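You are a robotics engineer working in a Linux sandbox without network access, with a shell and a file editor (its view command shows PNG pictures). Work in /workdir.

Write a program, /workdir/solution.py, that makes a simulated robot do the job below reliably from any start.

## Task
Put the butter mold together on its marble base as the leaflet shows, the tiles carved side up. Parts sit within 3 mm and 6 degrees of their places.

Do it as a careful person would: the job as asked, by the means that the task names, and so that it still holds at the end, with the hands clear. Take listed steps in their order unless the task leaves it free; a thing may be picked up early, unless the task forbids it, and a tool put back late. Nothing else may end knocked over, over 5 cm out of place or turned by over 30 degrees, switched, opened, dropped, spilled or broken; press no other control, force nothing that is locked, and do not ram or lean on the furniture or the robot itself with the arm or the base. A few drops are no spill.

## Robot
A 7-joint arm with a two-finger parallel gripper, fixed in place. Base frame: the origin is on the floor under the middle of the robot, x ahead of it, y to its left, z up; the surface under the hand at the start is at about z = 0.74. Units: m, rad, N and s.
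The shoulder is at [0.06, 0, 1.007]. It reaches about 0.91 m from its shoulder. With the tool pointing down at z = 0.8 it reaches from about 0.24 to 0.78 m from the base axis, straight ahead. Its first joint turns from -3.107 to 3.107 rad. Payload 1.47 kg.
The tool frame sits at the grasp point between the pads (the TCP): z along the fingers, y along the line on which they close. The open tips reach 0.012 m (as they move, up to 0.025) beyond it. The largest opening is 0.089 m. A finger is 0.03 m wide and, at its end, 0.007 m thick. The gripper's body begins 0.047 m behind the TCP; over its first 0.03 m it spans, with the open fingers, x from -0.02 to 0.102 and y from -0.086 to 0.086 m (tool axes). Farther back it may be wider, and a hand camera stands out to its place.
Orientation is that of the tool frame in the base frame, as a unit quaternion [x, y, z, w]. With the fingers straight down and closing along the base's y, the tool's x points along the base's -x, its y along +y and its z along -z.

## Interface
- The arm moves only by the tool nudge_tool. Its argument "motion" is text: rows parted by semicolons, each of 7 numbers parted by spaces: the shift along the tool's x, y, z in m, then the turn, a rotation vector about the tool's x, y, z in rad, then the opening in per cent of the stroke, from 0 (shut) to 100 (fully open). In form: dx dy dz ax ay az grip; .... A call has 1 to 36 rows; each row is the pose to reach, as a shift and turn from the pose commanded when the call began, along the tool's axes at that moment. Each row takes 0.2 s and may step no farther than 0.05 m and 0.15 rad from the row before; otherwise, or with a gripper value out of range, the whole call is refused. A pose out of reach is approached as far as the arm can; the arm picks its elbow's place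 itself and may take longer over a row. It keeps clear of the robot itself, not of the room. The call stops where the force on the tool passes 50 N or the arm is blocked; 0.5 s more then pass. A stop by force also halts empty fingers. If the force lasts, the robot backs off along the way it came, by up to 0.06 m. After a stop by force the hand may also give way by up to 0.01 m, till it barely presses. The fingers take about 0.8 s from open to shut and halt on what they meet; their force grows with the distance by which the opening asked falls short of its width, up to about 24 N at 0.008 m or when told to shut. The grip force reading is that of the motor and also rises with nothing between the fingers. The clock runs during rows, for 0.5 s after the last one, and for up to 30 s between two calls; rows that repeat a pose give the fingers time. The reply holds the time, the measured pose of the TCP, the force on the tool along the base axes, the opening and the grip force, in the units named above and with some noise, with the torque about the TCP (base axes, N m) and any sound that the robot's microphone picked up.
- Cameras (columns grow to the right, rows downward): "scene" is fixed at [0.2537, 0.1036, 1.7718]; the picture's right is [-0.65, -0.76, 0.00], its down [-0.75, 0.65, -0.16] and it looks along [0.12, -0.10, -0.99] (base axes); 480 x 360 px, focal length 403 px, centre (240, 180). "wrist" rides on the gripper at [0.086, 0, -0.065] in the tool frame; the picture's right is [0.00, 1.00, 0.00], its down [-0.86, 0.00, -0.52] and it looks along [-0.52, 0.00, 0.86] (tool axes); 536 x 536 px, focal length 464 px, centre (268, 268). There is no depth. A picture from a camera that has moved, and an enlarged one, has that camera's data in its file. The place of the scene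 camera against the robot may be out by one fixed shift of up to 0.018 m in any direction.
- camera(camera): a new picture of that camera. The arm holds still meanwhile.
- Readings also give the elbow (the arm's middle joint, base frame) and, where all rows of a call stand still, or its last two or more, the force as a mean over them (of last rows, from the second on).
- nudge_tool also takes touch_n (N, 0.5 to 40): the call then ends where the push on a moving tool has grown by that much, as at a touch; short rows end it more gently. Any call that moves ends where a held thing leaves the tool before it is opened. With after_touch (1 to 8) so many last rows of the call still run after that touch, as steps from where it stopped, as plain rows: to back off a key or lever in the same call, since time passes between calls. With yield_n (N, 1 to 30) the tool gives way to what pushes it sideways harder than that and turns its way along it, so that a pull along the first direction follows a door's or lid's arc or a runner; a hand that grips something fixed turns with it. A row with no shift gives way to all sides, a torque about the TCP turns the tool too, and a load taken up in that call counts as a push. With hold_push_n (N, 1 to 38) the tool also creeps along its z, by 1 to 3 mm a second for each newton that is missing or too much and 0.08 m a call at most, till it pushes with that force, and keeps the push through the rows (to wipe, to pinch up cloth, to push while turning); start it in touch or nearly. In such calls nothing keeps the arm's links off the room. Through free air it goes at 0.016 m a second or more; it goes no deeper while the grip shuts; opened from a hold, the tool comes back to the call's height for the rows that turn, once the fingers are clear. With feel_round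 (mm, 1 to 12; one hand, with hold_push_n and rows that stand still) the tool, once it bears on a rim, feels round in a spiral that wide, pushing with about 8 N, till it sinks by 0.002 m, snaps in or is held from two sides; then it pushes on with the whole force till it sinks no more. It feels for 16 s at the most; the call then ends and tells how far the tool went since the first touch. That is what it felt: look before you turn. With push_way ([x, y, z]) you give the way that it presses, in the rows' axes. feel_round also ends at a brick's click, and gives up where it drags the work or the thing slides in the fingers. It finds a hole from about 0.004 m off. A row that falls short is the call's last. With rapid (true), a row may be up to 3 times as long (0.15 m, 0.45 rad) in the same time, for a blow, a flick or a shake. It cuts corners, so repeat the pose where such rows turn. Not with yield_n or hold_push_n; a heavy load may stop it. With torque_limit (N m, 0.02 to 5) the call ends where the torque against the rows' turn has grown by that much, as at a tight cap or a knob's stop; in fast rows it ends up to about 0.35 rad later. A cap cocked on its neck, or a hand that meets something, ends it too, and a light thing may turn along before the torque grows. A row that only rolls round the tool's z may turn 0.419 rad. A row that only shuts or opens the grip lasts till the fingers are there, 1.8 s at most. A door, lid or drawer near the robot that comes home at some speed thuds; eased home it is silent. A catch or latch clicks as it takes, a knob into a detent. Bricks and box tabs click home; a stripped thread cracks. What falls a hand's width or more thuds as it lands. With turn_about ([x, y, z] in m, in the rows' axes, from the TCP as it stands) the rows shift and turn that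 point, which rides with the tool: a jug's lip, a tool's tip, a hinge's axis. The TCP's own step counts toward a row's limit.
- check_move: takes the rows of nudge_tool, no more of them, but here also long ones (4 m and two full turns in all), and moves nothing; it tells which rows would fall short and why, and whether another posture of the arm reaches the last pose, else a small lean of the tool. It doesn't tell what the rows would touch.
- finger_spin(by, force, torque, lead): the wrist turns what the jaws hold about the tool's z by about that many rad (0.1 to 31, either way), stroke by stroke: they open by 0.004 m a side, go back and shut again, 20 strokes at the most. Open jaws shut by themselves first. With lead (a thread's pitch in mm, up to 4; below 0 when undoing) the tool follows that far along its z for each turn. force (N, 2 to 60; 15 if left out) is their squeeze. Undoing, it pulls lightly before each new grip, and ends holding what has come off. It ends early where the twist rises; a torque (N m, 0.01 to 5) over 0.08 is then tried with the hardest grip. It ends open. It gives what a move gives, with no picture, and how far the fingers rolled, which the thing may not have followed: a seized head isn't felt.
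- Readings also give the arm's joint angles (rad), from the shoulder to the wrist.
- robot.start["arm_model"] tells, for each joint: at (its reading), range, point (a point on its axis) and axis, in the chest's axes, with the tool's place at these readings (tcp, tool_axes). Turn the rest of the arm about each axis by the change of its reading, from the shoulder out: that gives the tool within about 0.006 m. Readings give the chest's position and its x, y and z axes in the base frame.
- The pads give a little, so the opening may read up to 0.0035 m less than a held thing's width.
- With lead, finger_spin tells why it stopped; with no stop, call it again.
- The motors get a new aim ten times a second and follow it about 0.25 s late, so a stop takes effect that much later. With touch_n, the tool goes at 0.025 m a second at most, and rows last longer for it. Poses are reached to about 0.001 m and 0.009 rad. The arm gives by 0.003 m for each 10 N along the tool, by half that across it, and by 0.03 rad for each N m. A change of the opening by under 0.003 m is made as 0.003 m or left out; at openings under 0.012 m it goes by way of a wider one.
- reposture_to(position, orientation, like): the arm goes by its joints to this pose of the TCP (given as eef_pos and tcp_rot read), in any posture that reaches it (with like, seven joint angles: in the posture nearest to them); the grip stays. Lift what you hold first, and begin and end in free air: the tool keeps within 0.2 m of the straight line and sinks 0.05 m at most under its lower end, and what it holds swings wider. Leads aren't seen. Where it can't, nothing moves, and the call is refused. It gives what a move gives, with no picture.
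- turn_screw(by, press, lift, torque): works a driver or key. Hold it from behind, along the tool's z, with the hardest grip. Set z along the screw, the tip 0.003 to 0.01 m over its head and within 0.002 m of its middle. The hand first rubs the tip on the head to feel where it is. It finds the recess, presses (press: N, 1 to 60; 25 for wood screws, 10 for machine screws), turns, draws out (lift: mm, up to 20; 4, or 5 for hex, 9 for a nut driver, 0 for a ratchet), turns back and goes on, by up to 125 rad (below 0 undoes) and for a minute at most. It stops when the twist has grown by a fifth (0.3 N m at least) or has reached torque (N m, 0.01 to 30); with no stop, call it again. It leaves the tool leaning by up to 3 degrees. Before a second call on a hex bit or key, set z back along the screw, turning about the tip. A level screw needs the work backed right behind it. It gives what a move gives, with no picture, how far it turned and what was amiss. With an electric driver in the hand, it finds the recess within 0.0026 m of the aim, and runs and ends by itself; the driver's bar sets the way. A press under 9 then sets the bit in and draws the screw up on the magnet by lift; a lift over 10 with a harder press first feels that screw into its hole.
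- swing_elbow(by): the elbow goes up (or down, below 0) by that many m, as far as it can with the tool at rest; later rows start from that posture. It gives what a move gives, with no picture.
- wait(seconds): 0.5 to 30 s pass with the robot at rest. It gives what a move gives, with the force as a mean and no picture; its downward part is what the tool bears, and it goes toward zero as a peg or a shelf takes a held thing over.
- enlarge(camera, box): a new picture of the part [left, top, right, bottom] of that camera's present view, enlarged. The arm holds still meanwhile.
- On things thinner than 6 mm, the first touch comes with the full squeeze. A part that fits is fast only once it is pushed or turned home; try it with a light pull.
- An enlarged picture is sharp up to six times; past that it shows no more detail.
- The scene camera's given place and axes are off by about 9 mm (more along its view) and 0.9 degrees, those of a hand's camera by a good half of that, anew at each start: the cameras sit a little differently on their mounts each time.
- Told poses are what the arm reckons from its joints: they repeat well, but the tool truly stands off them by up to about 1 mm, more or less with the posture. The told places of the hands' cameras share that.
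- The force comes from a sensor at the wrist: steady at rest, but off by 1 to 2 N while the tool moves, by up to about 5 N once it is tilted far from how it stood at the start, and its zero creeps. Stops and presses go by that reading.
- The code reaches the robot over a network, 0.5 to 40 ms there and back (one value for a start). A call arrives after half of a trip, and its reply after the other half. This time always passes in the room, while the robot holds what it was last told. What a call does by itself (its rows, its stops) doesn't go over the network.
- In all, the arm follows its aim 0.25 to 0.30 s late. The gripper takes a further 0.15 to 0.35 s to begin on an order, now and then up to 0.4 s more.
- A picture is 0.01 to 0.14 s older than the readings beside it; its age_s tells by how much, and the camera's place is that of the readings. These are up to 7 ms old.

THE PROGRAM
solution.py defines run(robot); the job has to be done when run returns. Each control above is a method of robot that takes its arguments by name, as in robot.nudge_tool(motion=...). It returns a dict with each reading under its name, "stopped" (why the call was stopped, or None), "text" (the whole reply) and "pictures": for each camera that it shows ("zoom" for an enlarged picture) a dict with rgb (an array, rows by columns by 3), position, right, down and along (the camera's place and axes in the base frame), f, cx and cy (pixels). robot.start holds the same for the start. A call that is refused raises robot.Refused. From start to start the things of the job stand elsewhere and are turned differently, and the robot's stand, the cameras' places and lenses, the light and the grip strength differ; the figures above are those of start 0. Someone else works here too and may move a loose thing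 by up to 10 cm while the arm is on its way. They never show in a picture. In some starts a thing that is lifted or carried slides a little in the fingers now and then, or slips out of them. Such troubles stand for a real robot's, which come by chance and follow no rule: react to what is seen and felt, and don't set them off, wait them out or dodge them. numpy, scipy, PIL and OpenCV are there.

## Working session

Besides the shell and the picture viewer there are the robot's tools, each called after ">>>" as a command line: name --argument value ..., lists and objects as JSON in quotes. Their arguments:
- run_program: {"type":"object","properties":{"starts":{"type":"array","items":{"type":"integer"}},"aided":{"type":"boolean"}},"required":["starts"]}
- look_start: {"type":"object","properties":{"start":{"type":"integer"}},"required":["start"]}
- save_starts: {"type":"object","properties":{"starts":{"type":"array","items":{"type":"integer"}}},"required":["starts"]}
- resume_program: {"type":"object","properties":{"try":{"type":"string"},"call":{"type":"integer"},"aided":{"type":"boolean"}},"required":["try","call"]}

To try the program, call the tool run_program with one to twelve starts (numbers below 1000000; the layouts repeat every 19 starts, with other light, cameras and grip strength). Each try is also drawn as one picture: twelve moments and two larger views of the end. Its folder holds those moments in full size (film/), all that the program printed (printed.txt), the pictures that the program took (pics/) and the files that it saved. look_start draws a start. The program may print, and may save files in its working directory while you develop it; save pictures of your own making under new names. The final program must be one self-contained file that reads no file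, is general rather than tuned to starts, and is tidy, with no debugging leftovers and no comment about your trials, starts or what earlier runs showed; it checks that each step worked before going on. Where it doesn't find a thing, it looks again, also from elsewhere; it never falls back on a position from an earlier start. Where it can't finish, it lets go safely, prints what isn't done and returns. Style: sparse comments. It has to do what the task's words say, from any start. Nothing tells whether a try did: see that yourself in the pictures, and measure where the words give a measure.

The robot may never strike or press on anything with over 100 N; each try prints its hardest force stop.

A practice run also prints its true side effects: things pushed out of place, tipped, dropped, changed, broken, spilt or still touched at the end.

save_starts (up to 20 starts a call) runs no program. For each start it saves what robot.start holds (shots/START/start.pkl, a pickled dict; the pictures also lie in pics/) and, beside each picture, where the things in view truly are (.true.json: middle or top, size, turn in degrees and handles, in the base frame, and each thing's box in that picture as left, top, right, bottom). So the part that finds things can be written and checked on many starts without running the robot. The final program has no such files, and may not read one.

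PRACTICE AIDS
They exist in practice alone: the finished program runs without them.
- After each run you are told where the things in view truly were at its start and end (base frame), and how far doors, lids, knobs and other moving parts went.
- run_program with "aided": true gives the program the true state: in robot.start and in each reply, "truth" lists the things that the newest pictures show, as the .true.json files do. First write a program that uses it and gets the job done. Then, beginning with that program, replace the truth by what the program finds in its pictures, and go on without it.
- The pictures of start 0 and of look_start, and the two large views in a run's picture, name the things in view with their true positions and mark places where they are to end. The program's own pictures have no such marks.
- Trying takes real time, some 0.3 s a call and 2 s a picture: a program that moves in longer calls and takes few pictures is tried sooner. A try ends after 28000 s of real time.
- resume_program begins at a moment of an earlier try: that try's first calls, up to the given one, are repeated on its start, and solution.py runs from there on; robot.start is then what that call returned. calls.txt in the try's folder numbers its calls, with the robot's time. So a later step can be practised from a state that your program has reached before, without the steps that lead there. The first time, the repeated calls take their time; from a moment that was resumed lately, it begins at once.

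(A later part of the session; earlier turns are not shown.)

```bash
cd /workdir && cat src/10_geom.py src/20_parts.py src/30_vision.py
```

```text
"""Assembles the butter mold: model-based vision with the wrist camera, guarded insertions."""
from functools import cached_property, lru_cache
from itertools import permutations, product

import cv2
import numpy as np
from scipy.ndimage import label
from scipy.optimize import least_squares
from scipy.spatial.transform import Rotation

MM = 0.001
X, Y, Z = np.eye(3)


# ---------------------------------------------------------------- geometry

def wrap(a):
    return (a + np.pi) % (2 * np.pi) - np.pi


def rot(v):
    return cv2.Rodrigues(np.asarray(v, float))[0]


def rotvec(R):
    return Rotation.from_matrix(R).as_rotvec()


def nearest_rotation(M):
    U, _, V = np.linalg.svd(M)
    return U @ V


def pose(p=(0, 0, 0), R=None):
    T = np.eye(4)
    T[:3, 3] = p
    if R is not None:
        T[:3, :3] = R
    return T


def upright(x, y, z, yaw=0.0):
    return pose((x, y, z), rot(Z * yaw))


def inv(T):
    return pose(-T[:3, :3].T @ T[:3, 3], T[:3, :3].T)


def apply(T, points):
    return np.asarray(points) @ T[:3, :3].T + T[:3, 3]


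def twist(v):
    return pose(v[:3], rot(v[3:6]))


def untwist(T):
    return np.r_[T[:3, 3], rotvec(T[:3, :3])]


def shifted(T, d):
    return pose(T[:3, 3] + d, T[:3, :3])


def unit(v):
    return v / np.maximum(np.linalg.norm(v, axis=-1, keepdims=True), 1e-12)


def heading(T):
    return np.arctan2(T[1, 0], T[0, 0])


def box_corners(boxes):
    return boxes[:, np.array([[i, j, k] for i in (0, 1) for j in (0, 1) for k in (0, 1)]), np.arange(3)]


class Shape:
    """A rigid body, given in mm, as solid boxes and as points along the edges that show in a picture."""

    def __init__(self, step=1.7, least=1):
        self.step, self.least, self._rows, self._boxes, self._cores = step, least, [], [], []

    def edge(self, a, b, n1, n2, radius=0.0, kind=0, margin=0.8):
        a, b = np.array(a, float), np.array(b, float)
        length = np.linalg.norm(b - a)
        along = (b - a) / length
        count = max(self.least, int(length / self.step + 0.371))
        for s in margin + (length - 2 * margin) * (np.arange(count) + 0.5) / count:
            self._rows.append(np.r_[(a + s * along) * MM, along, n1, n2, radius * MM, kind])

    def solid(self, lo, hi, rounding=0.0):
        self._boxes.append(np.array([lo, hi], float) * MM)
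        self._cores.append(np.array([np.add(lo, rounding), np.subtract(hi, rounding)]) * MM)

    def box(self, lo, hi, radius=0.0):
        self.solid(lo, hi, 0.3 * radius)
        ends = np.array([np.array(lo) + radius, np.array(hi) - radius], float)
        for k in range(3):
            i, j = (k + 1) % 3, (k + 2) % 3
            for si in (0, 1):
                for sj in (0, 1):
                    a, b = ends.copy()
                    a[i] = b[i] = ends[si, i]
                    a[j] = b[j] = ends[sj, j]
                    self.edge(a, b, np.eye(3)[i] * (2 * si - 1), np.eye(3)[j] * (2 * sj - 1), radius, int(radius > 0))

    def prism(self, outline, z0, z1):
        """Edges of an upright prism whose outline runs anticlockwise."""
        pts = np.c_[outline, np.zeros(len(outline))]
        normals = [np.cross(unit(b - a), Z) for a, b in zip(pts, np.roll(pts, -1, 0))]
        for i, (a, b) in enumerate(zip(pts, np.roll(pts, -1, 0))):
            self.edge(a + z1 * Z, b + z1 * Z, normals[i], Z)
            self.edge(a + z0 * Z, b + z0 * Z, normals[i], -Z)
            if np.cross(normals[i - 1], normals[i])[2] > 0:
                self.edge(a + z0 * Z, a + z1 * Z, normals[i - 1], normals[i])

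    def rim(self, outline, z, normal=Z):
        pts = np.c_[outline, np.full(len(outline), z)]
        for a, b in zip(pts, np.roll(pts, -1, 0)):
            self.edge(a, b, normal, normal)

    def hole(self, x, y, z, radius, normal=Z):
        for a in np.arange(16) * np.pi / 8:
            c, s = np.cos(a), np.sin(a)
            self._rows.append(np.r_[np.array([x + radius * c, y + radius * s, z]) * MM, -s, c, 0, normal, normal, 0, 0])

    def pin(self, x, y, z0, z1, radius):
        self.solid((x - 0.7 * radius, y - 0.7 * radius, z0), (x + 0.7 * radius, y + 0.7 * radius, z1))
        for side in (1, -1):
            self.edge((x, y, z0), (x, y, z1), X, X, side * radius, 2)

    def done(self):
        rows = np.array(self._rows).reshape(-1, 14)
        self.points, self.along, self.n1, self.n2 = (rows[:, i:i + 3] for i in (0, 3, 6, 9))
        self.radius, self.kind = rows[:, 12], rows[:, 13]
        self.boxes, self.cores = np.array(self._boxes), np.array(self._cores)
        self.lo, self.hi = self.boxes[:, 0].min(0), self.boxes[:, 1].max(0)
        self.bulk = self.boxes[np.prod(self.boxes[:, 1] - self.boxes[:, 0], axis=1) > 1e-6]
        return self

    def inner_points(self, depth):
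        """Points spread through the body, but for its pins, that deep under its surface."""
        rows = ([np.linspace(a + depth, b - depth, int((b - a) / 0.018) + 2) for a, b in zip(*box)] for box in self.bulk)
        return np.array([point for row in rows for point in product(*row)])

    def contour(self, eye):
        """Edge points and their directions as seen from a point in the body's own frame."""
        ray = unit(eye - self.points)
        f1, f2 = (ray * self.n1).sum(1), (ray * self.n2).sum(1)
        out = unit(np.cross(self.along, ray))
        out *= np.where((self.kind == 1) & ((out * (self.n1 + self.n2)).sum(1) < 0), -1, 1)[:, None]
        crease = (self.kind == 1) & (np.minimum(f1, f2) > 0.15) & (self.radius < 1.1 * MM)
        out[crease] = unit(self.n1 + self.n2)[crease]
        keep = np.select([self.kind == 0, self.kind == 1], [np.maximum(f1, f2) > 0.05, crease | (f1 * f2 < 0)], True)
        keep &= np.abs((ray * self.along).sum(1)) < 0.97
        return (self.points + out * self.radius[:, None])[keep], self.along[keep]

    def hides(self, eye, points, grow=0.0):
        """Which of the points lie behind this body, all in the body's own frame."""
        d = points - eye
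        d = np.where(np.abs(d) < 1e-9, 1e-9, d)[:, None]
        boxes = self.boxes if grow > 0 else self.cores
        t0, t1 = (boxes[:, 0] - grow - eye) / d, (boxes[:, 1] + grow - eye) / d
        near, far = np.minimum(t0, t1).max(2), np.maximum(t0, t1).min(2)
        return ((near < far) & (far > 0) & (near < 1 - 4 * max(grow, 0) / np.linalg.norm(d, axis=2))).any(1)


def rectangle(x, y, hx, hy):
    return [(x - hx, y - hy), (x + hx, y - hy), (x + hx, y + hy), (x - hx, y + hy)]


# ---------------------------------------------------------------- the kit (mm; origin under the middle)

SLAB_TOP, RECESS_DEPTH, PITCH, PIN_X, PIN_Y, END_X, WALL = 22.0, 3.0, 47.0, 89.0, 27.5, 72.5, 48.0


def base_shape():
    s = Shape(2.5)
    s.solid((-120, -60, 0), (120, 60, SLAB_TOP - RECESS_DEPTH))
    s.rim(rectangle(0, 0, 120, 60), SLAB_TOP)
    for i in (-1, 0, 1):
        s.rim(rectangle(i * PITCH, 0, 21, 21), SLAB_TOP)
    for i in (-1, 1):
        s.solid((-120, min(21 * i, 60 * i), 0), (120, max(21 * i, 60 * i), SLAB_TOP))
        s.solid((min(68 * i, 120 * i), -60, 0), (max(68 * i, 120 * i), 60, SLAB_TOP))
        for j in (-1, 1):
            s.pin(i * PIN_X, j * PIN_Y, SLAB_TOP, SLAB_TOP + 11, 2.75)
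            s.solid((i * PIN_X - 1.5, j * PIN_Y - 1.5, SLAB_TOP), (i * PIN_X + 1.5, j * PIN_Y + 1.5, SLAB_TOP + 14))
    return s.done()


def side_shape():
    """The grooves face -y."""
    s = Shape()
    grooves = [(-END_X, 4.95), (-PITCH / 2, 2.9), (PITCH / 2, 2.9), (END_X, 4.95)]
    outline = [(-99, -6.5)]
    for x, half in grooves:
        outline += [(x - half, -6.5), (x - half, -2.7), (x + half, -2.7), (x + half, -6.5)]
    s.prism(outline + [(99, -6.5), (99, 6.5), (-99, 6.5)], 0, WALL)
    s.solid((-99, -2.7, 0), (99, 6.5, WALL))
    cuts = [-99] + [x + k * half for x, half in grooves for k in (-1, 1)] + [99]
    for x0, x1 in zip(cuts[::2], cuts[1::2]):
        s.solid((x0, -6.5, 0), (x1, 6.5, WALL))
    for i in (-1, 1):
        s.hole(i * PIN_X, 0, WALL, 3.15)
        s.hole(i * PIN_X, 0, 0, 3.15, -Z)
    return s.done()


def block_shape(x, y, z, radius):
    s = Shape(1.4, 14)
    s.box((-x / 2, -y / 2, 0), (x / 2, y / 2, z), radius)
    return s.done()


def clamp_shape():
    s = Shape(1.4, 12)
    s.box((-34, -6, 18), (34, 6, 30), 1.9)
    for i in (-1, 1):
        s.pin(i * PIN_Y, 0, 2, 18, 2.8)
        s.solid((i * PIN_Y - 1.5, -1.5, 0), (i * PIN_Y + 1.5, 1.5, 2))
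    return s.done()


def presser_shape():
    s = Shape()
    for i in (-1, 0, 1):
        s.box((i * PITCH - 20.3, -20.3, 0), (i * PITCH + 20.3, 20.3, 40), 1.5)
    s.box((-70, -11, 40), (70, 11, 58), 4.0)
    return s.done()


def holder_shape():
    s = Shape(3.0)
    s.solid((-120, -40, 0), (120, 40, 5))
    cuts = [-120] + [x + k * half for x, half in ((-20, 3.25), (20, 3.25), (60, 5.3), (100, 5.3)) for k in (-1, 1)] + [120]
    for x0, x1 in zip(cuts[::2], cuts[1::2]):
        s.solid((x0, -40, 0), (x1, 40, 16))
        s.rim(rectangle((x0 + x1) / 2, 0, (x1 - x0) / 2, 40), 16)
    for x, y in product((-100, -60), (-PIN_Y, PIN_Y)):
        s.hole(x, y, 16, 3.9)
    return s.done()


SHAPES = {
    "base": base_shape(),
    "holder": holder_shape(),
    "tile": block_shape(40.8, 40.8, 16, 1.0),
    "side": side_shape(),
    "end": block_shape(49.2, 9, 48, 0.8),
    "divider": block_shape(49.2, 5, 48, 0.6),
    "clamp": clamp_shape(),
    "presser": presser_shape(),
}


def spun(kind, axis, angle=np.pi):
    middle = Z * SHAPES[kind].hi[2] / 2
    return pose(middle) @ pose(R=rot(axis * angle)) @ pose(-middle)


BOARDS = ("end", "divider")
SYMMETRIES = {
    "tile": [spun("tile", Z, k * np.pi / 2) for k in range(4)],
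    "side": [np.eye(4), spun("side", Y)],
    "end": [np.eye(4)] + [spun("end", axis) for axis in (X, Y, Z)],
    "divider": [np.eye(4)] + [spun("divider", axis) for axis in (X, Y, Z)],
    "clamp": [np.eye(4), spun("clamp", Z)],
    "presser": [np.eye(4), spun("presser", Z)],
}

# The leaflet's steps: each kind's seats (x, y, z over the slab, turn) and how far a part slides in.
STEPS = {
    "tile": ([(i * PITCH, 0, -RECESS_DEPTH, 0) for i in (-1, 0, 1)], RECESS_DEPTH),
    "side": ([(0, PIN_Y, 0, 0), (0, -PIN_Y, 0, np.pi)], 14.0),
    "end": ([(i * END_X, 0, 0, np.pi / 2) for i in (-1, 1)], WALL),
    "divider": ([(i * PITCH / 2, 0, 0, np.pi / 2) for i in (-1, 1)], WALL),
    "clamp": ([(i * PIN_X, 0, WALL - 18, np.pi / 2) for i in (-1, 1)], 18.0),
    "presser": ([(0, 0, 16 - RECESS_DEPTH, 0)], WALL - 16 + RECESS_DEPTH),
}


def seat_on_base(kind, index):
    x, y, z, turn = STEPS[kind][0][index]
    return upright(x * MM, y * MM, (z + SLAB_TOP) * MM, turn)


# Ways in which a part can lie, by the body axis that points up.
UP = {"+z": np.eye(3), "-z": rot(X * np.pi), "+y": rot(X * np.pi / 2), "-y": rot(-X * np.pi / 2),
      "+x": rot(-Y * np.pi / 2), "-x": rot(Y * np.pi / 2)}


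def up_side(T):
    return max(UP, key=lambda up: UP[up][2] @ T[2, :3])


def lying(kind, up):
    """The pose of a part that lies on the level z = 0 with its middle over the origin."""
    corners = box_corners(SHAPES[kind].boxes).reshape(-1, 3) @ UP[up].T
    lo, hi = corners.min(0), corners.max(0)
    return pose((-(lo[0] + hi[0]) / 2, -(lo[1] + hi[1]) / 2, -lo[2]), UP[up])


def at_rest(body, level):
    """The nearest pose in which a body lies squarely on a level."""
    rest = lying(body.kind, up_side(body.T))
    turn = body.T[:3, :3] @ rest[:3, :3].T
    return upright(*body.centre[:2], level, np.arctan2(turn[1, 0] - turn[0, 1], turn[0, 0] + turn[1, 1])) @ rest


def tip_reach(opening):
    return np.interp(opening / MM, [0, 13, 30.7, 40.8, 48.8, 57.9, 70.7, 88.8],
                     [24.5, 25.5, 25.3, 24.4, 23.2, 21.7, 18.6, 12.5]) * MM


def hand_shape(opening):
    """The gripper in the tool frame; its first six boxes are the fingers."""
    s, half, tip = Shape(), opening / MM / 2, tip_reach(opening) / MM
    for x, thick, z0, z1 in ((15, 7.5, tip - 17, tip), (16, 14, tip - 38, tip - 17), (16, 24, tip - 58, tip - 38)):
        s.solid((-x, half, z0), (x, half + thick, z1))
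        s.solid((-x, -half - thick, z0), (x, -half, z1))
    span = np.interp(half, [10, 27.5, 44.5], [60, 74, 86])
    s.solid((-12, -span, -90), (12, span, tip - 58))
    s.solid((-26, -50, -85), (26, 50, -47))
    s.solid((-54, -54, -170), (46, 54, -85))
    s.solid((70, -18, -110), (114, 18, -62))
    s.solid((-42, -42, -300), (42, 42, -170))
    return s.done()


class Body:
    def __init__(self, kind, T, shape=None):
        self.kind, self.shape, self.T, self.seat = kind, shape or SHAPES[kind], T, None

    @property
    def centre(self):
        return apply(self.T, (self.shape.lo + self.shape.hi) / 2)

    @property
    def corners(self):
        return apply(self.T, box_corners(self.shape.boxes))

    def slices(self):
        """The corners of its boxes, those of a tilted body cut into steps."""
        if np.abs(self.T[2, :3]).max() > 0.998:
            return self.corners
        cuts = [np.linspace(lo, hi, 5).T for lo, hi in self.shape.boxes]
        cells = [[c[range(3), i], c[range(3), np.add(i, 1)]] for c in cuts for i in product(range(4), repeat=3)]
        return apply(self.T, box_corners(np.array(cells)))


# ---------------------------------------------------------------- pictures and edge fitting

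def sample(image, uv):
    uv = np.asarray(uv, np.float32)
    flat = uv.reshape(1, -1, 2)
    parts = [cv2.remap(image, flat[:, i:i + 30000], None, cv2.INTER_LINEAR, borderMode=cv2.BORDER_REPLICATE)[0]
             for i in range(0, flat.shape[1], 30000)]
    return np.concatenate(parts or [np.zeros(0)]).reshape(uv.shape[:-1] + image.shape[2:])


def disc(radius):
    return cv2.getStructuringElement(cv2.MORPH_ELLIPSE, (2 * radius + 1,) * 2)


def edge_field(image):
    """Edge strength from 0 to 1, with twice the angle of the edge's normal as its phase."""
    gx, gy = (cv2.Sobel(image, cv2.CV_32F, i, 1 - i, scale=0.25) for i in (1, 0))
    field = (gx * gx - gy * gy).sum(2) + 2j * (gx * gy).sum(2)
    size = np.abs(field) + 1e-6
    return (field / size * np.tanh(np.sqrt(size) / (image.mean(2) + 20) / 0.15)).astype(np.complex64)


def direction_bins(field, slack):
    """Edge strength from 0 to 255 in eight directions, widened by some pixels."""
    size = np.abs(field) + 1e-6
    layers = (size * np.maximum((field * np.exp(-0.25j * np.pi * k)).real / size, 0) ** 3 for k in range(8))
    return np.array([cv2.GaussianBlur(cv2.dilate(np.uint8(255 * m), disc(slack)), (0, 0), 1.0) for m in layers])


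def direction_of(normal):
    return np.round(np.arctan2(normal[:, 1], normal[:, 0]) * 8 / np.pi).astype(int) % 8


class Lens:
    """What is learnt about the wrist camera: its place on the tool, its error, the table's colour."""

    def __init__(self):
        self.mount, self.error, self.white = np.eye(4), np.eye(4), np.zeros(2)
        self._mounts = []

    def note(self, mount):
        self._mounts.append(mount)
        mean = np.mean(self._mounts, 0)
        self.mount = pose(mean[:3, 3], nearest_rotation(mean[:3, :3]))

    def balance(self, views):
        chroma = np.concatenate([v.chroma[::6, ::6].reshape(-1, 2) for v in views])
        light = np.concatenate([v.image[::6, ::6].max(2).ravel() for v in views])
        usable = light < 250
        self.white = np.median(chroma[usable & (light > np.median(light[usable]))], 0)


class View:
    def __init__(self, picture, lens, opening):
        self.lens, self.f = lens, picture["f"]
        self.middle = np.array([picture["cx"], picture["cy"]]) - 0.5
        axes = np.stack([picture["right"], picture["down"], picture["along"]], 1)
        self.told = pose(picture["position"], nearest_rotation(axes))
        self.image = cv2.GaussianBlur(np.asarray(picture["rgb"], np.float32), (0, 0), 0.7)
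        self.size = np.array(self.image.shape[1::-1])
        self.hand_shape = hand_shape(opening)
        self.hand_shape.boxes = self.hand_shape.boxes[:6]

    @property
    def T(self):
        return self.told @ self.lens.error

    @property
    def tool(self):
        return self.told @ inv(self.lens.mount)

    @property
    def fingers(self):
        return Body("hand", self.tool, self.hand_shape)

    @property
    def chroma(self):
        return -np.diff(np.log(cv2.GaussianBlur(self.image, (0, 0), 0.7) + 3), axis=2)

    @cached_property
    def wood(self):
        a, b = np.moveaxis(self.chroma - self.lens.white, 2, 0)
        return np.clip((np.minimum(a + b, 3 * a) - 0.2) / 0.2, 0, 1).astype(np.float32)

    @cached_property
    def bins(self):
        return direction_bins(edge_field(self.image), 2)

    def hide(self, load):
        """Counts a held part, given in the tool frame, as a piece of the fingers."""
        corners = load.corners
        self.hand_shape.boxes = np.r_[self.hand_shape.boxes, np.stack([corners.min(1), corners.max(1)], 1)]

    def project(self, points):
        P = apply(inv(self.T), points)
        return P[..., :2] / np.maximum(P[..., 2:], 1e-3) * self.f + self.middle

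    def shows(self, points, blockers=(), border=4):
        uv, eye = self.project(points), self.T[:3, 3]
        seen = ((uv > border) & (uv < self.size - 1 - border)).all(1)
        for body, grow in [(b, 0.4 * MM) for b in blockers] + [(self.fingers, 1.5 * MM)]:
            back = inv(body.T)
            seen[seen] = ~body.shape.hides(apply(back, eye), apply(back, points[seen]), grow)
        return seen

    def mask(self, bodies):
        """1 where neither the fingers nor these bodies cover the picture."""
        free = np.ones(self.image.shape[:2], np.uint8)
        for body in list(bodies) + [self.fingers]:
            for corners in apply(body.T, box_corners(body.shape.boxes + [[-2 * MM], [2 * MM]])):
                uv = np.clip(self.project(corners), -4000, 4000)
                cv2.fillConvexPoly(free, cv2.convexHull(uv.astype(np.int32)), 0)
        return free

    def outline(self, bodies, blockers=()):
        """Visible edge points of the bodies, their pixels and the edges' normals in the picture."""
        points, along = [], []
        for body in bodies:
            eye = apply(inv(body.T), self.T[:3, 3])
            P, D = body.shape.contour(eye)
            keep = ~body.shape.hides(eye, P, -0.15 * MM)
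            P, D = apply(body.T, P[keep]), D[keep] @ body.T[:3, :3].T
            keep = self.shows(P, [b for b in list(bodies) + list(blockers) if b is not body])
            points.append(P[keep])
            along.append(D[keep])
        points, along = np.concatenate(points), np.concatenate(along)
        uv = self.project(points)
        tangent = unit(self.project(points + 1e-4 * along) - uv)
        return points, uv, np.c_[-tangent[:, 1], tangent[:, 0]]

    def match(self, uv, normal, spread):
        """Offsets in pixels to the likeliest edge along each normal, and whether there is one."""
        steps = np.arange(-np.ceil(2 * spread + 1), np.ceil(2 * spread + 1) + 0.1, 0.5)
        line = uv[:, None] + normal[:, None] * steps[None, :, None]
        across = np.c_[-normal[:, 1], normal[:, 0]][:, None]
        profile = sum(sample(self.image, line + s * across) for s in (-1.5, 0, 1.5)) / 3
        slope = np.linalg.norm(profile[:, 2:] - profile[:, :-2], axis=2)
        left, mid, right, steps = slope[:, :-2], slope[:, 1:-1], slope[:, 2:], steps[2:-2]
        contrast = mid / (profile[:, 2:-2].mean(2) + 20)
        peak = (mid >= right) & (mid > left) & (contrast > 0.035)
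        merit = peak * np.minimum(contrast, 0.2) * np.exp(-(steps / spread) ** 2 / 2)
        best = np.arange(len(uv)), merit.argmax(1)
        a, b, c = left[best], mid[best], right[best]
        return steps[best[1]] + 0.25 * (a - c) / np.minimum(a - 2 * b + c, -1e-9), merit[best] > 0.003

    def jacobian(self, points, normal, frame):
        """How far the edge points move along their normals for a small twist in the frame."""
        P = apply(inv(self.T), points)
        g = np.c_[normal, -(normal * P[:, :2]).sum(1) / P[:, 2]] * self.f / P[:, 2:]
        g = g @ self.T[:3, :3].T @ frame[:3, :3]
        return np.c_[g, np.cross(apply(inv(frame), points), g)]


def moved(bodies, D):
    return [Body(b.kind, D @ b.T, b.shape) for b in bodies]


def search(bodies, views, frame, reach, blockers=()):
    """The twist in the frame, on a grid within reach, that best lays the bodies' edges on the pictures'."""
    sets = []
    for view in views:
        points, _, normal = view.outline(bodies, blockers)
        if len(points) >= 10:
            pick = np.linspace(0, len(points) - 1, min(len(points), 160)).astype(int)
            sets.append((view, points[pick], normal[pick]))
    if not sets:
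        return np.eye(4)
    rate = np.max([np.percentile(np.abs(v.jacobian(P, n, frame)), 85, axis=0) for v, P, n in sets], 0)
    counts = np.ceil(np.array(reach) * rate / 3.5).astype(int)
    while np.prod(2 * counts + 1.0) > 25000:
        counts[counts.argmax()] -= 1
    grid = np.stack(np.meshgrid(*[np.linspace(-r, r, 2 * c + 1) if c else [0.0] for r, c in zip(reach, counts)]), -1)
    grid = grid.reshape(-1, 6)
    turns = Rotation.from_rotvec(grid[:, 3:]).as_matrix().astype(np.float32)
    score = np.zeros(len(grid))
    for (view, points, normal), first in product(sets, range(0, len(grid), 2000)):
        C, batch = (inv(view.T) @ frame).astype(np.float32), slice(first, first + 2000)
        P = apply(inv(frame), points).astype(np.float32) @ (C[:3, :3] @ turns[batch]).transpose(0, 2, 1)
        P += apply(C, grid[batch, :3]).astype(np.float32)[:, None]
        uv = np.clip(P[..., :2] / P[..., 2:] * view.f + view.middle + 0.5, 0, view.size - 1).astype(int)
        score[batch] += view.bins[direction_of(normal), uv[..., 1], uv[..., 0]].sum(1)
    score *= 1 - 0.04 * np.linalg.norm(grid / np.maximum(reach, 1e-9), axis=1)
    return frame @ twist(grid[score.argmax()]) @ inv(frame)


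class Fit:
    """Moves the bodies as one until their edges lie on those in the pictures.

    sigma is the uncertainty of their pose as a twist in the frame; D is the move found, support the share of
    their visible edge points that then lie on an edge, count the number of those points; cross_support counts
    only the edges that run across the picture.
    """

    def __init__(self, bodies, views, frame, sigma, blockers=(), reach=None, spreads=(3.0, 2.0, 1.4, 1.2)):
        D = np.eye(4) if reach is None else search(bodies, views, frame, reach, blockers)
        prior = np.diag(1 / np.square(sigma))
        for spread in spreads + (None,):
            H, b, hits = np.zeros((6, 6)), np.zeros(6), [np.zeros((0, 2), bool)]
            for view in views:
                points, uv, normal = view.outline(moved(bodies, D), blockers)
                if len(points) < 10:
                    continue
                offset, found = view.match(uv, normal, spread or 1.0)
                hits.append(np.c_[found & (np.abs(offset) < 0.9), np.abs(normal[:, 1]) > 0.9])
                J = view.jacobian(points, normal, frame)
                weight = found / (1 + (offset / (0.35 * (spread or 1.0))) ** 2) * min(1, 300 / len(points)) / 2
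                H += J.T @ (J * weight[:, None])
                b += J.T @ (weight * np.where(found, offset, 0))
            if spread:
                step = np.linalg.solve(H + prior, b - prior @ untwist(inv(frame) @ D @ frame))
                D = frame @ twist(step) @ inv(frame) @ D
        hits, across = np.concatenate(hits).T
        self.D, self.information, self.count = D, H, len(hits)
        self.support, self.cross_support = hits.sum() / max(len(hits), 1), hits[across].sum() / (across.sum() + 4)
        self.twist = untwist(inv(frame) @ D @ frame)


def calibrate(lens, base, views):
    """Solves for the camera's error and the base's pose from pictures of the base."""
    for reach in ([0.012, 0.012, 0, 0, 0, 0.03], None):
        seen = []
        for view in views:
            frame = shifted(base.T, Z * SLAB_TOP * MM)
            fit = Fit([base], [view], frame, [0.02, 0.02, 0.01, 0.03, 0.03, 0.05], reach=reach)
            if fit.support > 0.45 and fit.count > 200:
                cover = np.linalg.inv(fit.information + np.eye(6)) + np.diag([0.3 * MM] * 3 + [0.0012] * 3) ** 2
                seen.append((view, inv(view.T) @ fit.D @ frame, np.linalg.cholesky(np.linalg.inv(cover)).T))
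        if len(seen) < 4:
            return False

        def misfit(x):
            rows = [W @ untwist(inv(frame @ twist(x[6:])) @ v.told @ twist(x[:6]) @ T) for v, T, W in seen]
            level = (frame @ twist(x[6:]))[2, :2] / 0.002
            return np.r_[np.concatenate(rows), x[:3] / 0.006, x[3:6] / 0.012, level]

        x = least_squares(misfit, np.r_[untwist(lens.error), np.zeros(6)], loss="soft_l1", x_scale=MM).x
        lens.error, top = twist(x[:6]), frame @ twist(x[6:])
        base.T = upright(*top[:3, 3] - Z * SLAB_TOP * MM, heading(top))
    return True
```

```bash
cd /workdir && cat src/35_find.py
```

```text
# ---------------------------------------------------------------- finding things

CELL = 2 * MM


class Chart:
    """What the pictures show on one level, as seen from straight above."""

    def __init__(self, views, z, middle, half, hiding=()):
        self.z, self.corner, n = z, np.asarray(middle)[:2] - half, int(2 * half / CELL)
        self.edges, self.count = np.zeros((n, n), np.complex64), np.zeros((n, n), np.float32)
        self.wood, self.light = np.ones((n, n), np.float32), np.zeros((n, n), np.float32)
        for view in views:
            K = np.array([[view.f, 0, view.middle[0]], [0, view.f, view.middle[1]], [0, 0, 1]])
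            H = K @ inv(view.T)[:3] @ [[CELL, 0, self.corner[0]], [0, CELL, self.corner[1]], [0, 0, z], [0, 0, 1]]
            blur = max(0.35 * CELL * view.f / max(view.T[2, 3] - z, 0.08) - 0.4, 0.1)
            layers = (cv2.GaussianBlur(view.image, (0, 0), blur), view.wood, view.mask(hiding))
            image, wood, seen = (cv2.warpPerspective(m, H, (n, n), flags=cv2.INTER_LINEAR | cv2.WARP_INVERSE_MAP)
                                 for m in layers)
            ahead = H[2, 0] * np.arange(n) + H[2, 1] * np.arange(n)[:, None] + H[2, 2] > 0.03
            seen = (cv2.erode(seen, np.ones((5, 5), np.uint8)) > 0) & ahead
            self.edges += edge_field(image) * seen
            self.light += image.mean(2) * seen
            self.wood = np.where(seen, np.minimum(self.wood, wood), self.wood)
            self.count += seen
        self.edges /= np.maximum(self.count, 1)
        self.light /= np.maximum(self.count, 1)
        self.wood *= self.count > 0

    def rectangles(self, size, where, wanted, wooden=True):
        """The best places (x, y, yaw) for a rectangle whose middle lies in the mask."""
        cells = np.argwhere(where)[:, ::-1]
        if not len(cells):
            return []
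        hx, hy = np.array(size) / CELL / 2
        u, v = (np.linspace(-0.85, 0.85, int(np.clip(h / 1.5, 2, 10))) * h for h in (hx, hy))
        rings = [np.array([(a, b) for a in p for b in q]) for p, q in (
            (u, (-hy, hy)), ((-hx, hx), v), (u, (-0.4 * hy, 0.4 * hy)), (u, (-hy - 2.5, hy + 2.5)), ((-hx - 2.5, hx + 2.5), v))]
        share = min(hx, hy) / (hx + hy) * 0.6 + 0.2
        n, best, yaws = len(self.wood), np.full(len(cells), -9.0), np.zeros(len(cells))
        edges, wood = self.edges.ravel(), self.wood.ravel()
        for yaw in np.linspace(0, np.pi, int(np.clip(3 * max(hx, hy), 36, 120)), endpoint=False):
            spots = [np.clip((cells @ (1, n))[:, None] + np.round(r @ rot(Z * yaw)[:2, :2].T).astype(int) @ (1, n), 0, n * n - 1)
                     for r in rings]
            along, across = ((edges[s].mean(1) * np.exp(-2j * yaw)).real for s in spots[:2])
            score = share * across - (1 - share) * along if hx >= hy else (1 - share) * across - share * along
            if wooden:
                inside, beside, beyond = (wood[s].mean(1) for s in spots[2:])
                score += inside - 0.25 * (beside + beyond)
            yaws, best = np.where(score > best, yaw, yaws), np.maximum(score, best)
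        found = []
        while len(found) < wanted and best.max() > (0.75 if wooden else 0.12):
            i = best.argmax()
            found.append((*(self.corner + cells[i] * CELL), yaws[i]))
            best[np.linalg.norm(cells - cells[i], axis=1) < max(0.6 * max(hx, hy), 6)] = -9
        return found

    def border(self, angles, inside, where):
        """The nearest long straight edge around the given points: its length, outward normal and offset."""
        cells = np.argwhere((np.abs(self.edges) > 0.08) & where)
        points, edges, lines = cells[:, ::-1] * CELL + self.corner, self.edges[tuple(cells.T)], []
        for angle in angles:
            normal = np.array([np.cos(angle), np.sin(angle), 0])
            first = (inside @ normal).max()
            weight = np.minimum(np.abs(edges), 0.25) * 2 * CELL * (np.cos(np.angle(edges) - 2 * angle) > 0.85)
            counts = np.histogram(points @ normal[:2] - first, 300, (0, 300 * CELL), weights=weight)[0]
            lines.append((np.convolve(counts, (0.5, 1, 0.5), "same"), normal, first + (np.arange(300) + 0.5) * CELL))
        lengths, normal, offsets = max(lines, key=lambda line: line[0].max())
        i = np.argmax(lengths >= 0.6 * lengths.max())
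        i += lengths[i:i + 3].argmax()
        return lengths[i], normal, offsets[i]


def seen_in(body, views, blockers=(), most=5):
    """The pictures that show most of a body."""
    corners = apply(body.T, box_corners(np.array([[body.shape.lo, body.shape.hi]]))[0])
    worth = np.array([v.shows(corners).mean() ** 2 / np.linalg.norm(v.T[:3, 3] - body.centre) ** 0.5
                      * (v.shows(corners).mean() > 0.3) for v in views])
    return [views[i] for i in np.argsort(-worth)[:most] if worth[i] > 0]


def woodiness(body, views, blockers=()):
    """How much of the body's picture is wood, and how much of its near surroundings."""
    inner, outer = [np.zeros(0)], [np.zeros(0)]
    for view in views:
        points, uv, normal = view.outline([body], blockers)
        eye, bare = apply(inv(body.T), view.T[:3, 3]), view.mask(blockers)
        step = (np.linalg.norm(points - view.T[:3, 3], axis=1, keepdims=True) / view.f
                * (normal @ view.T[:3, :2].T))
        for sign in (-1, 1):
            covered = body.shape.hides(eye, eye + 2 * (apply(inv(body.T), points + 3 * sign * step) - eye))
            inner.append(sample(view.wood, uv + 3 * sign * normal)[covered])
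            outer.append(sample(view.wood * bare, uv + 3 * sign * normal)[~covered])
    return [w.mean() if len(w) else 0.5 for w in map(np.concatenate, (inner, outer))]


def settle(body, views, blockers=(), slack=0.004, loose=False):
    """Fits a body to the pictures, at its height and tilt unless loose; returns it and how well it fits."""
    arm = max(body.shape.hi[0], 0.03)
    tilt, height = (0.15, 0.006) if loose else (0.006, 0.001)
    fit = Fit([body], views, pose(body.centre), [0.01, 0.01, height, tilt, tilt, 0.15], blockers,
              [slack, slack, 0, 0, 0, min(slack / arm, 0.25)] if slack else None, (6.0, 4.0) * loose + (3.0, 2.0, 1.4, 1.2))
    body = moved([body], fit.D)[0]
    inner, outer = woodiness(body, views, blockers)
    return body, (fit.support - 1.5 * max(0.85 - inner, 0) - 0.2 * outer) * min(fit.count / 60, 1)


def roughness(tile, view, sign, blockers):
    """How strongly the middle of a tile's upper or lower face is patterned; None where it cannot be seen."""
    u = np.linspace(-0.014, 0.014, 36)
    points = apply(tile.T, [(x, y, 0.008 + sign * 0.008) for x in u for y in u])
    seen = view.shows(points, blockers)
    if seen.mean() < 0.4 or sign * unit(view.T[:3, 3] - tile.centre) @ tile.T[:3, 2] < 0.25:
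        return None
    patch = np.log(sample(view.image, view.project(points))[:, 0] + 15).reshape(len(u), -1)
    return np.percentile(np.abs(cv2.GaussianBlur(patch, (0, 0), 0.6) - cv2.GaussianBlur(patch, (0, 0), 2.5)).ravel()[seen], 92)


def carved_side_out(tile, views, blockers):
    """The tile's pose with its z pointing out of the carved face."""
    for view, sign in product(views, (1, -1)):
        pattern = roughness(tile, view, sign, blockers)
        if pattern is not None:
            return tile.T if (pattern > 0.055) == (sign > 0) else tile.T @ spun("tile", X)
    return tile.T


def find_base(views, table):
    best, top = (0.0, None), table + SLAB_TOP * MM
    for view in views:
        axis = view.T[:3, 2]
        chart = Chart([view], top, view.T[:3, 3] + axis * (top - view.T[2, 3]) / axis[2], 0.36)
        around = cv2.morphologyEx(cv2.medianBlur(chart.light, 5), cv2.MORPH_CLOSE, np.ones((35, 35), np.uint8))
        sunken = (chart.light < 0.92 * around) & (chart.light > 0.3 * around) & (chart.wood < 0.5)
        where = cv2.erode(sunken.astype(np.uint8), np.ones((11, 11), np.uint8))
        for x, y, yaw in chart.rectangles((0.136, 0.042), where, 3, wooden=False):
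            base = Body("base", upright(x, y, table, yaw))
            fit = Fit([base], [view], shifted(base.T, Z * SLAB_TOP * MM), [0.02, 0.02, 0.01, 0.015, 0.015, 0.1],
                      reach=[0.008, 0.008, 0, 0, 0, 0.06])
            T = fit.D @ base.T
            if fit.support * min(fit.count / 450, 1) > best[0]:
                best = fit.support * min(fit.count / 450, 1), Body("base", upright(T[0, 3], T[1, 3], table, heading(T)))
    return best[1] if best[0] > 0.55 else None


def find_holder(views, table, middle, half, known, least=0.4):
    chart = Chart(views, table + 0.016, middle, half, known)
    where = cv2.erode((cv2.blur(chart.wood, (25, 25)) > 0.55).astype(np.uint8), np.ones((3, 3), np.uint8))
    options = []
    for (x, y, yaw), turn in product(chart.rectangles((0.24, 0.08), where & (chart.count >= 2), 4), (0, np.pi)):
        holder = Body("holder", upright(x, y, table, yaw + turn))
        chosen = seen_in(holder, views)
        holder.T = search([holder], chosen, holder.T, [0.09, 0.008, 0, 0, 0, 0.06], known) @ holder.T
        options.append(settle(holder, seen_in(holder, views), known))
    holder, quality = max(options, key=lambda r: r[1], default=(None, 0))
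    return holder if quality > least else None


def in_slot(board, holder):
    return bool(np.all(np.abs(apply(inv(holder.T), board.centre) - (0.04, 0, 0.029)) < (0.065, 0.04, 0.004)))


def overlap(a, b):
    """Whether two bodies would reach into one another."""
    for p, q in ((a, b), (b, a)):
        points = apply(inv(q.T) @ p.T, p.shape.inner_points(2.4 * MM))[:, None]
        if ((points > q.shape.bulk[:, 0] + MM) & (points < q.shape.bulk[:, 1] - MM)).all(2).any():
            return True
    return False


def footing(body, others, table):
    """1 if the body could rest as it is on the table and the others, 0.5 if it merely touches them, else 0."""
    points = np.r_[apply(body.T, body.shape.points), body.corners.reshape(-1, 3)]
    gaps = points[:, 2] - table
    for other in others:
        local = apply(inv(other.T), points)[:, None]
        outside = np.maximum(np.maximum(other.shape.boxes[:, 0] - local, local - other.shape.boxes[:, 1]), 0)
        gaps = np.minimum(gaps, np.linalg.norm(outside, axis=2).min(1))
    feet = (points[gaps < 0.003, :2] / MM).astype(np.float32)
    if not len(feet) or gaps.min() < -0.004:
        return 0
    return 1 if cv2.pointPolygonTest(cv2.convexHull(feet), tuple(body.centre[:2] / MM), True) > -5 else 0.5


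def find(kind, number, views, level, middle, half, known):
    """Candidates for parts of a kind that stand upright on a level, each with how well it fits."""
    shape = SHAPES[kind]
    top = shape.bulk[shape.bulk[:, 1, 2] > shape.hi[2] - MM]
    size = (top[:, 1].max(0) - top[:, 0].min(0))[:2]
    chart = Chart(views, level + shape.hi[2] - 0.5 * MM, middle, half, [b for b in known if b.kind not in ("holder", "base")])
    core = max(int(0.5 * size.min() / CELL), 1)
    where = cv2.erode((chart.wood > 0.5).astype(np.uint8), np.ones((core, core), np.uint8))
    where &= cv2.dilate((np.abs(chart.edges) > 0.35).astype(np.uint8), np.ones((int(size.min() / CELL) + 5,) * 2, np.uint8))
    found = []
    for x, y, yaw in chart.rectangles(size, where & (chart.count >= min(2, len(views))), number + 4):
        options = [Body(kind, upright(x, y, level, yaw + turn)) for turn in ((0, np.pi) if kind == "side" else (0,))]
        chosen = seen_in(options[0], views)
        if chosen:
            found.append(max((settle(b, chosen, known) for b in options), key=lambda r: r[1]))
    return found


@lru_cache(None)
def attitudes(kind):
    """Rotations, some 7 mm apart at the part's ends, that cover all the ways in which it can look."""
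    count, seen = int(np.ceil(np.pi / 2 * SHAPES[kind].hi[0] / 0.007)), {}
    count = max(count, 6)
    for yaw, pitch, roll in product(range(4 * count), range(-count, count + 1), range(24)):
        R = rot(Z * yaw * np.pi / 2 / count) @ rot(Y * pitch * np.pi / 2 / count) @ rot(X * roll * np.pi / 12)
        if abs(R[2, 0]) * SHAPES[kind].hi[0] < 0.036:
            seen.setdefault(min(tuple(np.round(R @ S[:3, :3] * 40 + 0.123).ravel()) for S in SYMMETRIES[kind]), R)
    return list(seen.values())


class Hull:
    """The space over the table that shows as wood in every picture and that the known bodies do not fill."""

    VOXEL, PAD = 4 * MM, 30

    def __init__(self, views, floor, middle, half, known):
        self.views, self.known = views, known
        self.corner = np.r_[middle[:2] - half, floor.level - 0.5 * self.VOXEL]
        size = (int(2 * half / self.VOXEL),) * 2 + (33,)
        self.filled = np.zeros(np.add(size, 2 * self.PAD), bool)
        columns = np.indices(size[:2] + (1,)).reshape(3, -1).T
        columns = columns[floor.at(floor.off, self.points(columns)) < 0.04]
        woods = [cv2.dilate((cv2.blur(view.wood, (3, 3)) > 0.4).astype(np.uint8), disc(4)) for view in views]
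        states = [np.pad(np.where(view.mask([]), 2 * wood, 1), 1, constant_values=1) for view, wood in zip(views, woods)]
        for layer in range(size[2]):
            cells, votes = columns + (0, 0, layer), 0
            for view, state in zip(views, states):
                uv = np.clip(view.project(self.points(cells)) + 1.5, 0, view.size + 1).astype(int)
                state = state[uv[:, 1], uv[:, 0]]
                cells, votes = cells[state > 0], (votes + state // 2)[state > 0]
            cells = cells[votes >= 2]
            for body in known:
                points = apply(inv(body.T), self.points(cells))[:, None]
                cells = cells[~((points > body.shape.bulk[:, 0] + MM) & (points < body.shape.bulk[:, 1] - MM)).all(2).any(1)]
            self.filled[tuple(cells.T + self.PAD)] = True
        self.corner -= self.PAD * self.VOXEL
        self.edges = {view: self.strange_edges(view) for view in views}

    def points(self, cells):
        return cells * self.VOXEL + self.corner

    def strange_edges(self, view):
        """The picture's edges without those of the known bodies."""
        explained = np.zeros(view.image.shape[:2], np.uint8)
        for uv, normal in zip(*view.outline(self.known)[1:]):
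            ends = np.round(uv + np.outer((-2.5, 2.5), (-normal[1], normal[0]))).astype(int)
            cv2.line(explained, *map(tuple, ends.tolist()), 1, 4)
        return direction_bins(edge_field(view.image) * (1 - explained) * view.mask([]), 3)

    def placements(self, kind):
        """For each lump and attitude, the origins with which the part fits in and has most edges nearby."""
        shape, labels, strides = SHAPES[kind], label(self.filled)[0], np.array(self.filled.strides)
        probes, rim = (np.random.default_rng(0).permutation(points)[:24] for points in (shape.inner_points(3 * MM), shape.points))
        edginess = np.zeros(self.filled.shape, np.float32)
        for lump in np.flatnonzero(np.bincount(labels[self.filled]) > 80):
            cells = np.argwhere(labels == lump)
            views = seen_in(Body(kind, pose(self.points(cells).mean(0))), self.views, most=4)
            edginess[tuple(cells.T)] = sum(sample(self.edges[v].max(0), v.project(self.points(cells))) / 255 for v in views) / max(len(views), 2)
            for R in attitudes(kind):
                inner, outer = (np.round((points - probes[0]) @ R.T / self.VOXEL).astype(int) @ strides for points in (probes, rim))
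                index, misses = cells @ strides, 0
                for chunk in np.split(inner, (6, 12)):
                    misses = misses + (~self.filled.take(index[:, None] + chunk, mode="clip")).sum(1)
                    index, misses = index[misses < 3], misses[misses < 3]
                if len(index):
                    score = edginess.take(index[:, None] + outer, mode="clip").mean(1) - 0.02 * misses
                    best = np.transpose(np.unravel_index(index[np.argsort(-score)[:60]], self.filled.shape))
                    yield score.max(), R, self.points(best) - R @ probes[0], views

    def find(self, kind):
        """Parts of a kind in any pose, each with how well it fits."""
        ranked = []
        for _, R, origins, views in sorted(self.placements(kind), key=lambda p: -p[0])[:1500]:
            body, score = Body(kind, pose(origins[0], R)), np.zeros(len(origins))
            for view in views:
                points, _, normal = view.outline([body])
                pick = slice(None, None, len(points) // 40 + 1)
                if len(points) >= 10:
                    uv = np.clip(view.project(origins[:, None] + points[pick] - origins[0]) + 0.5, 0, view.size - 1).astype(int)
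                    score += self.edges[view][direction_of(normal[pick]), uv[..., 1], uv[..., 0]].mean(1) / max(len(views), 2)
            ranked.append((score.max(), Body(kind, pose(origins[score.argmax()], R))))
        return [settle(body, seen_in(body, self.views), self.known, 0, True) for _, body in sorted(ranked, key=lambda r: -r[0])[:40]]


class Floor:
    """The bare table around the base. Its near edge is open, a table's end may be at a wall, and whatever else
    is not bare may be something that stands up, like the leaflet."""

    def __init__(self, views, table, base, bodies):
        chart = Chart(views, table, base.centre, 0.7, bodies)
        self.corner, self.level = chart.corner, table
        edges = np.hypot(*(cv2.GaussianBlur(m.copy(), (0, 0), 1.2) for m in (chart.edges.real, chart.edges.imag)))
        covered = np.zeros(edges.shape, np.uint8)
        for corners in (c for body in bodies for c in body.corners):
            cv2.fillConvexPoly(covered, cv2.convexHull(self.cells(corners)), 1)
        rough = (edges > 0.17) | (chart.wood > 0.5) | ((chart.count == 0) & (cv2.dilate(covered, disc(12)) == 0))
        plain = (~rough | (cv2.dilate(covered, disc(6)) > 0)).astype(np.uint8)
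        labels = cv2.connectedComponents(cv2.morphologyEx(plain, cv2.MORPH_OPEN, disc(6)))[1]
        bare = np.isin(labels, labels[covered > 0]) & (labels > 0)

        inside, places = np.array([b.centre for b in bodies]), np.indices(bare.shape)[::-1].transpose(1, 2, 0) * CELL + self.corner
        _, front, edge = chart.border(bearing(base.centre) + np.radians(np.arange(120, 240, 0.5)), inside, True)
        ends = [chart.border(np.arctan2(front[1], front[0]) + np.radians(turn + np.linspace(-1, 1, 5)), inside, places @ front[:2] < edge)
                for turn in (90, -90)]
        self.walls = [(normal, offset) for length, normal, offset in ends if length > 0.25]
        self.off = np.max([places @ normal[:2] - offset for normal, offset in self.walls + [(front, edge)]], 0)
        taken = (~bare & (self.off < -0.012)).astype(np.uint8)
        _, labels, stats, _ = cv2.connectedComponentsWithStats(taken)
        taken &= (stats[labels, cv2.CC_STAT_AREA] > 100) & np.isin(labels, labels[cv2.dilate(covered, disc(22)) == 0])
        self.free = (taken == 0) & (self.off < -0.005)
        outside, inside = (cv2.distanceTransform(m, cv2.DIST_L2, 5) for m in (taken, 1 - taken))
        self.depth = (outside - inside) * CELL

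    def cells(self, points):
        return np.round((points[..., :2] - self.corner) / CELL).astype(np.int32)

    def at(self, chart, points):
        cells = np.clip(self.cells(points), 0, len(chart) - 1)
        return chart[cells[..., 1], cells[..., 0]]
```

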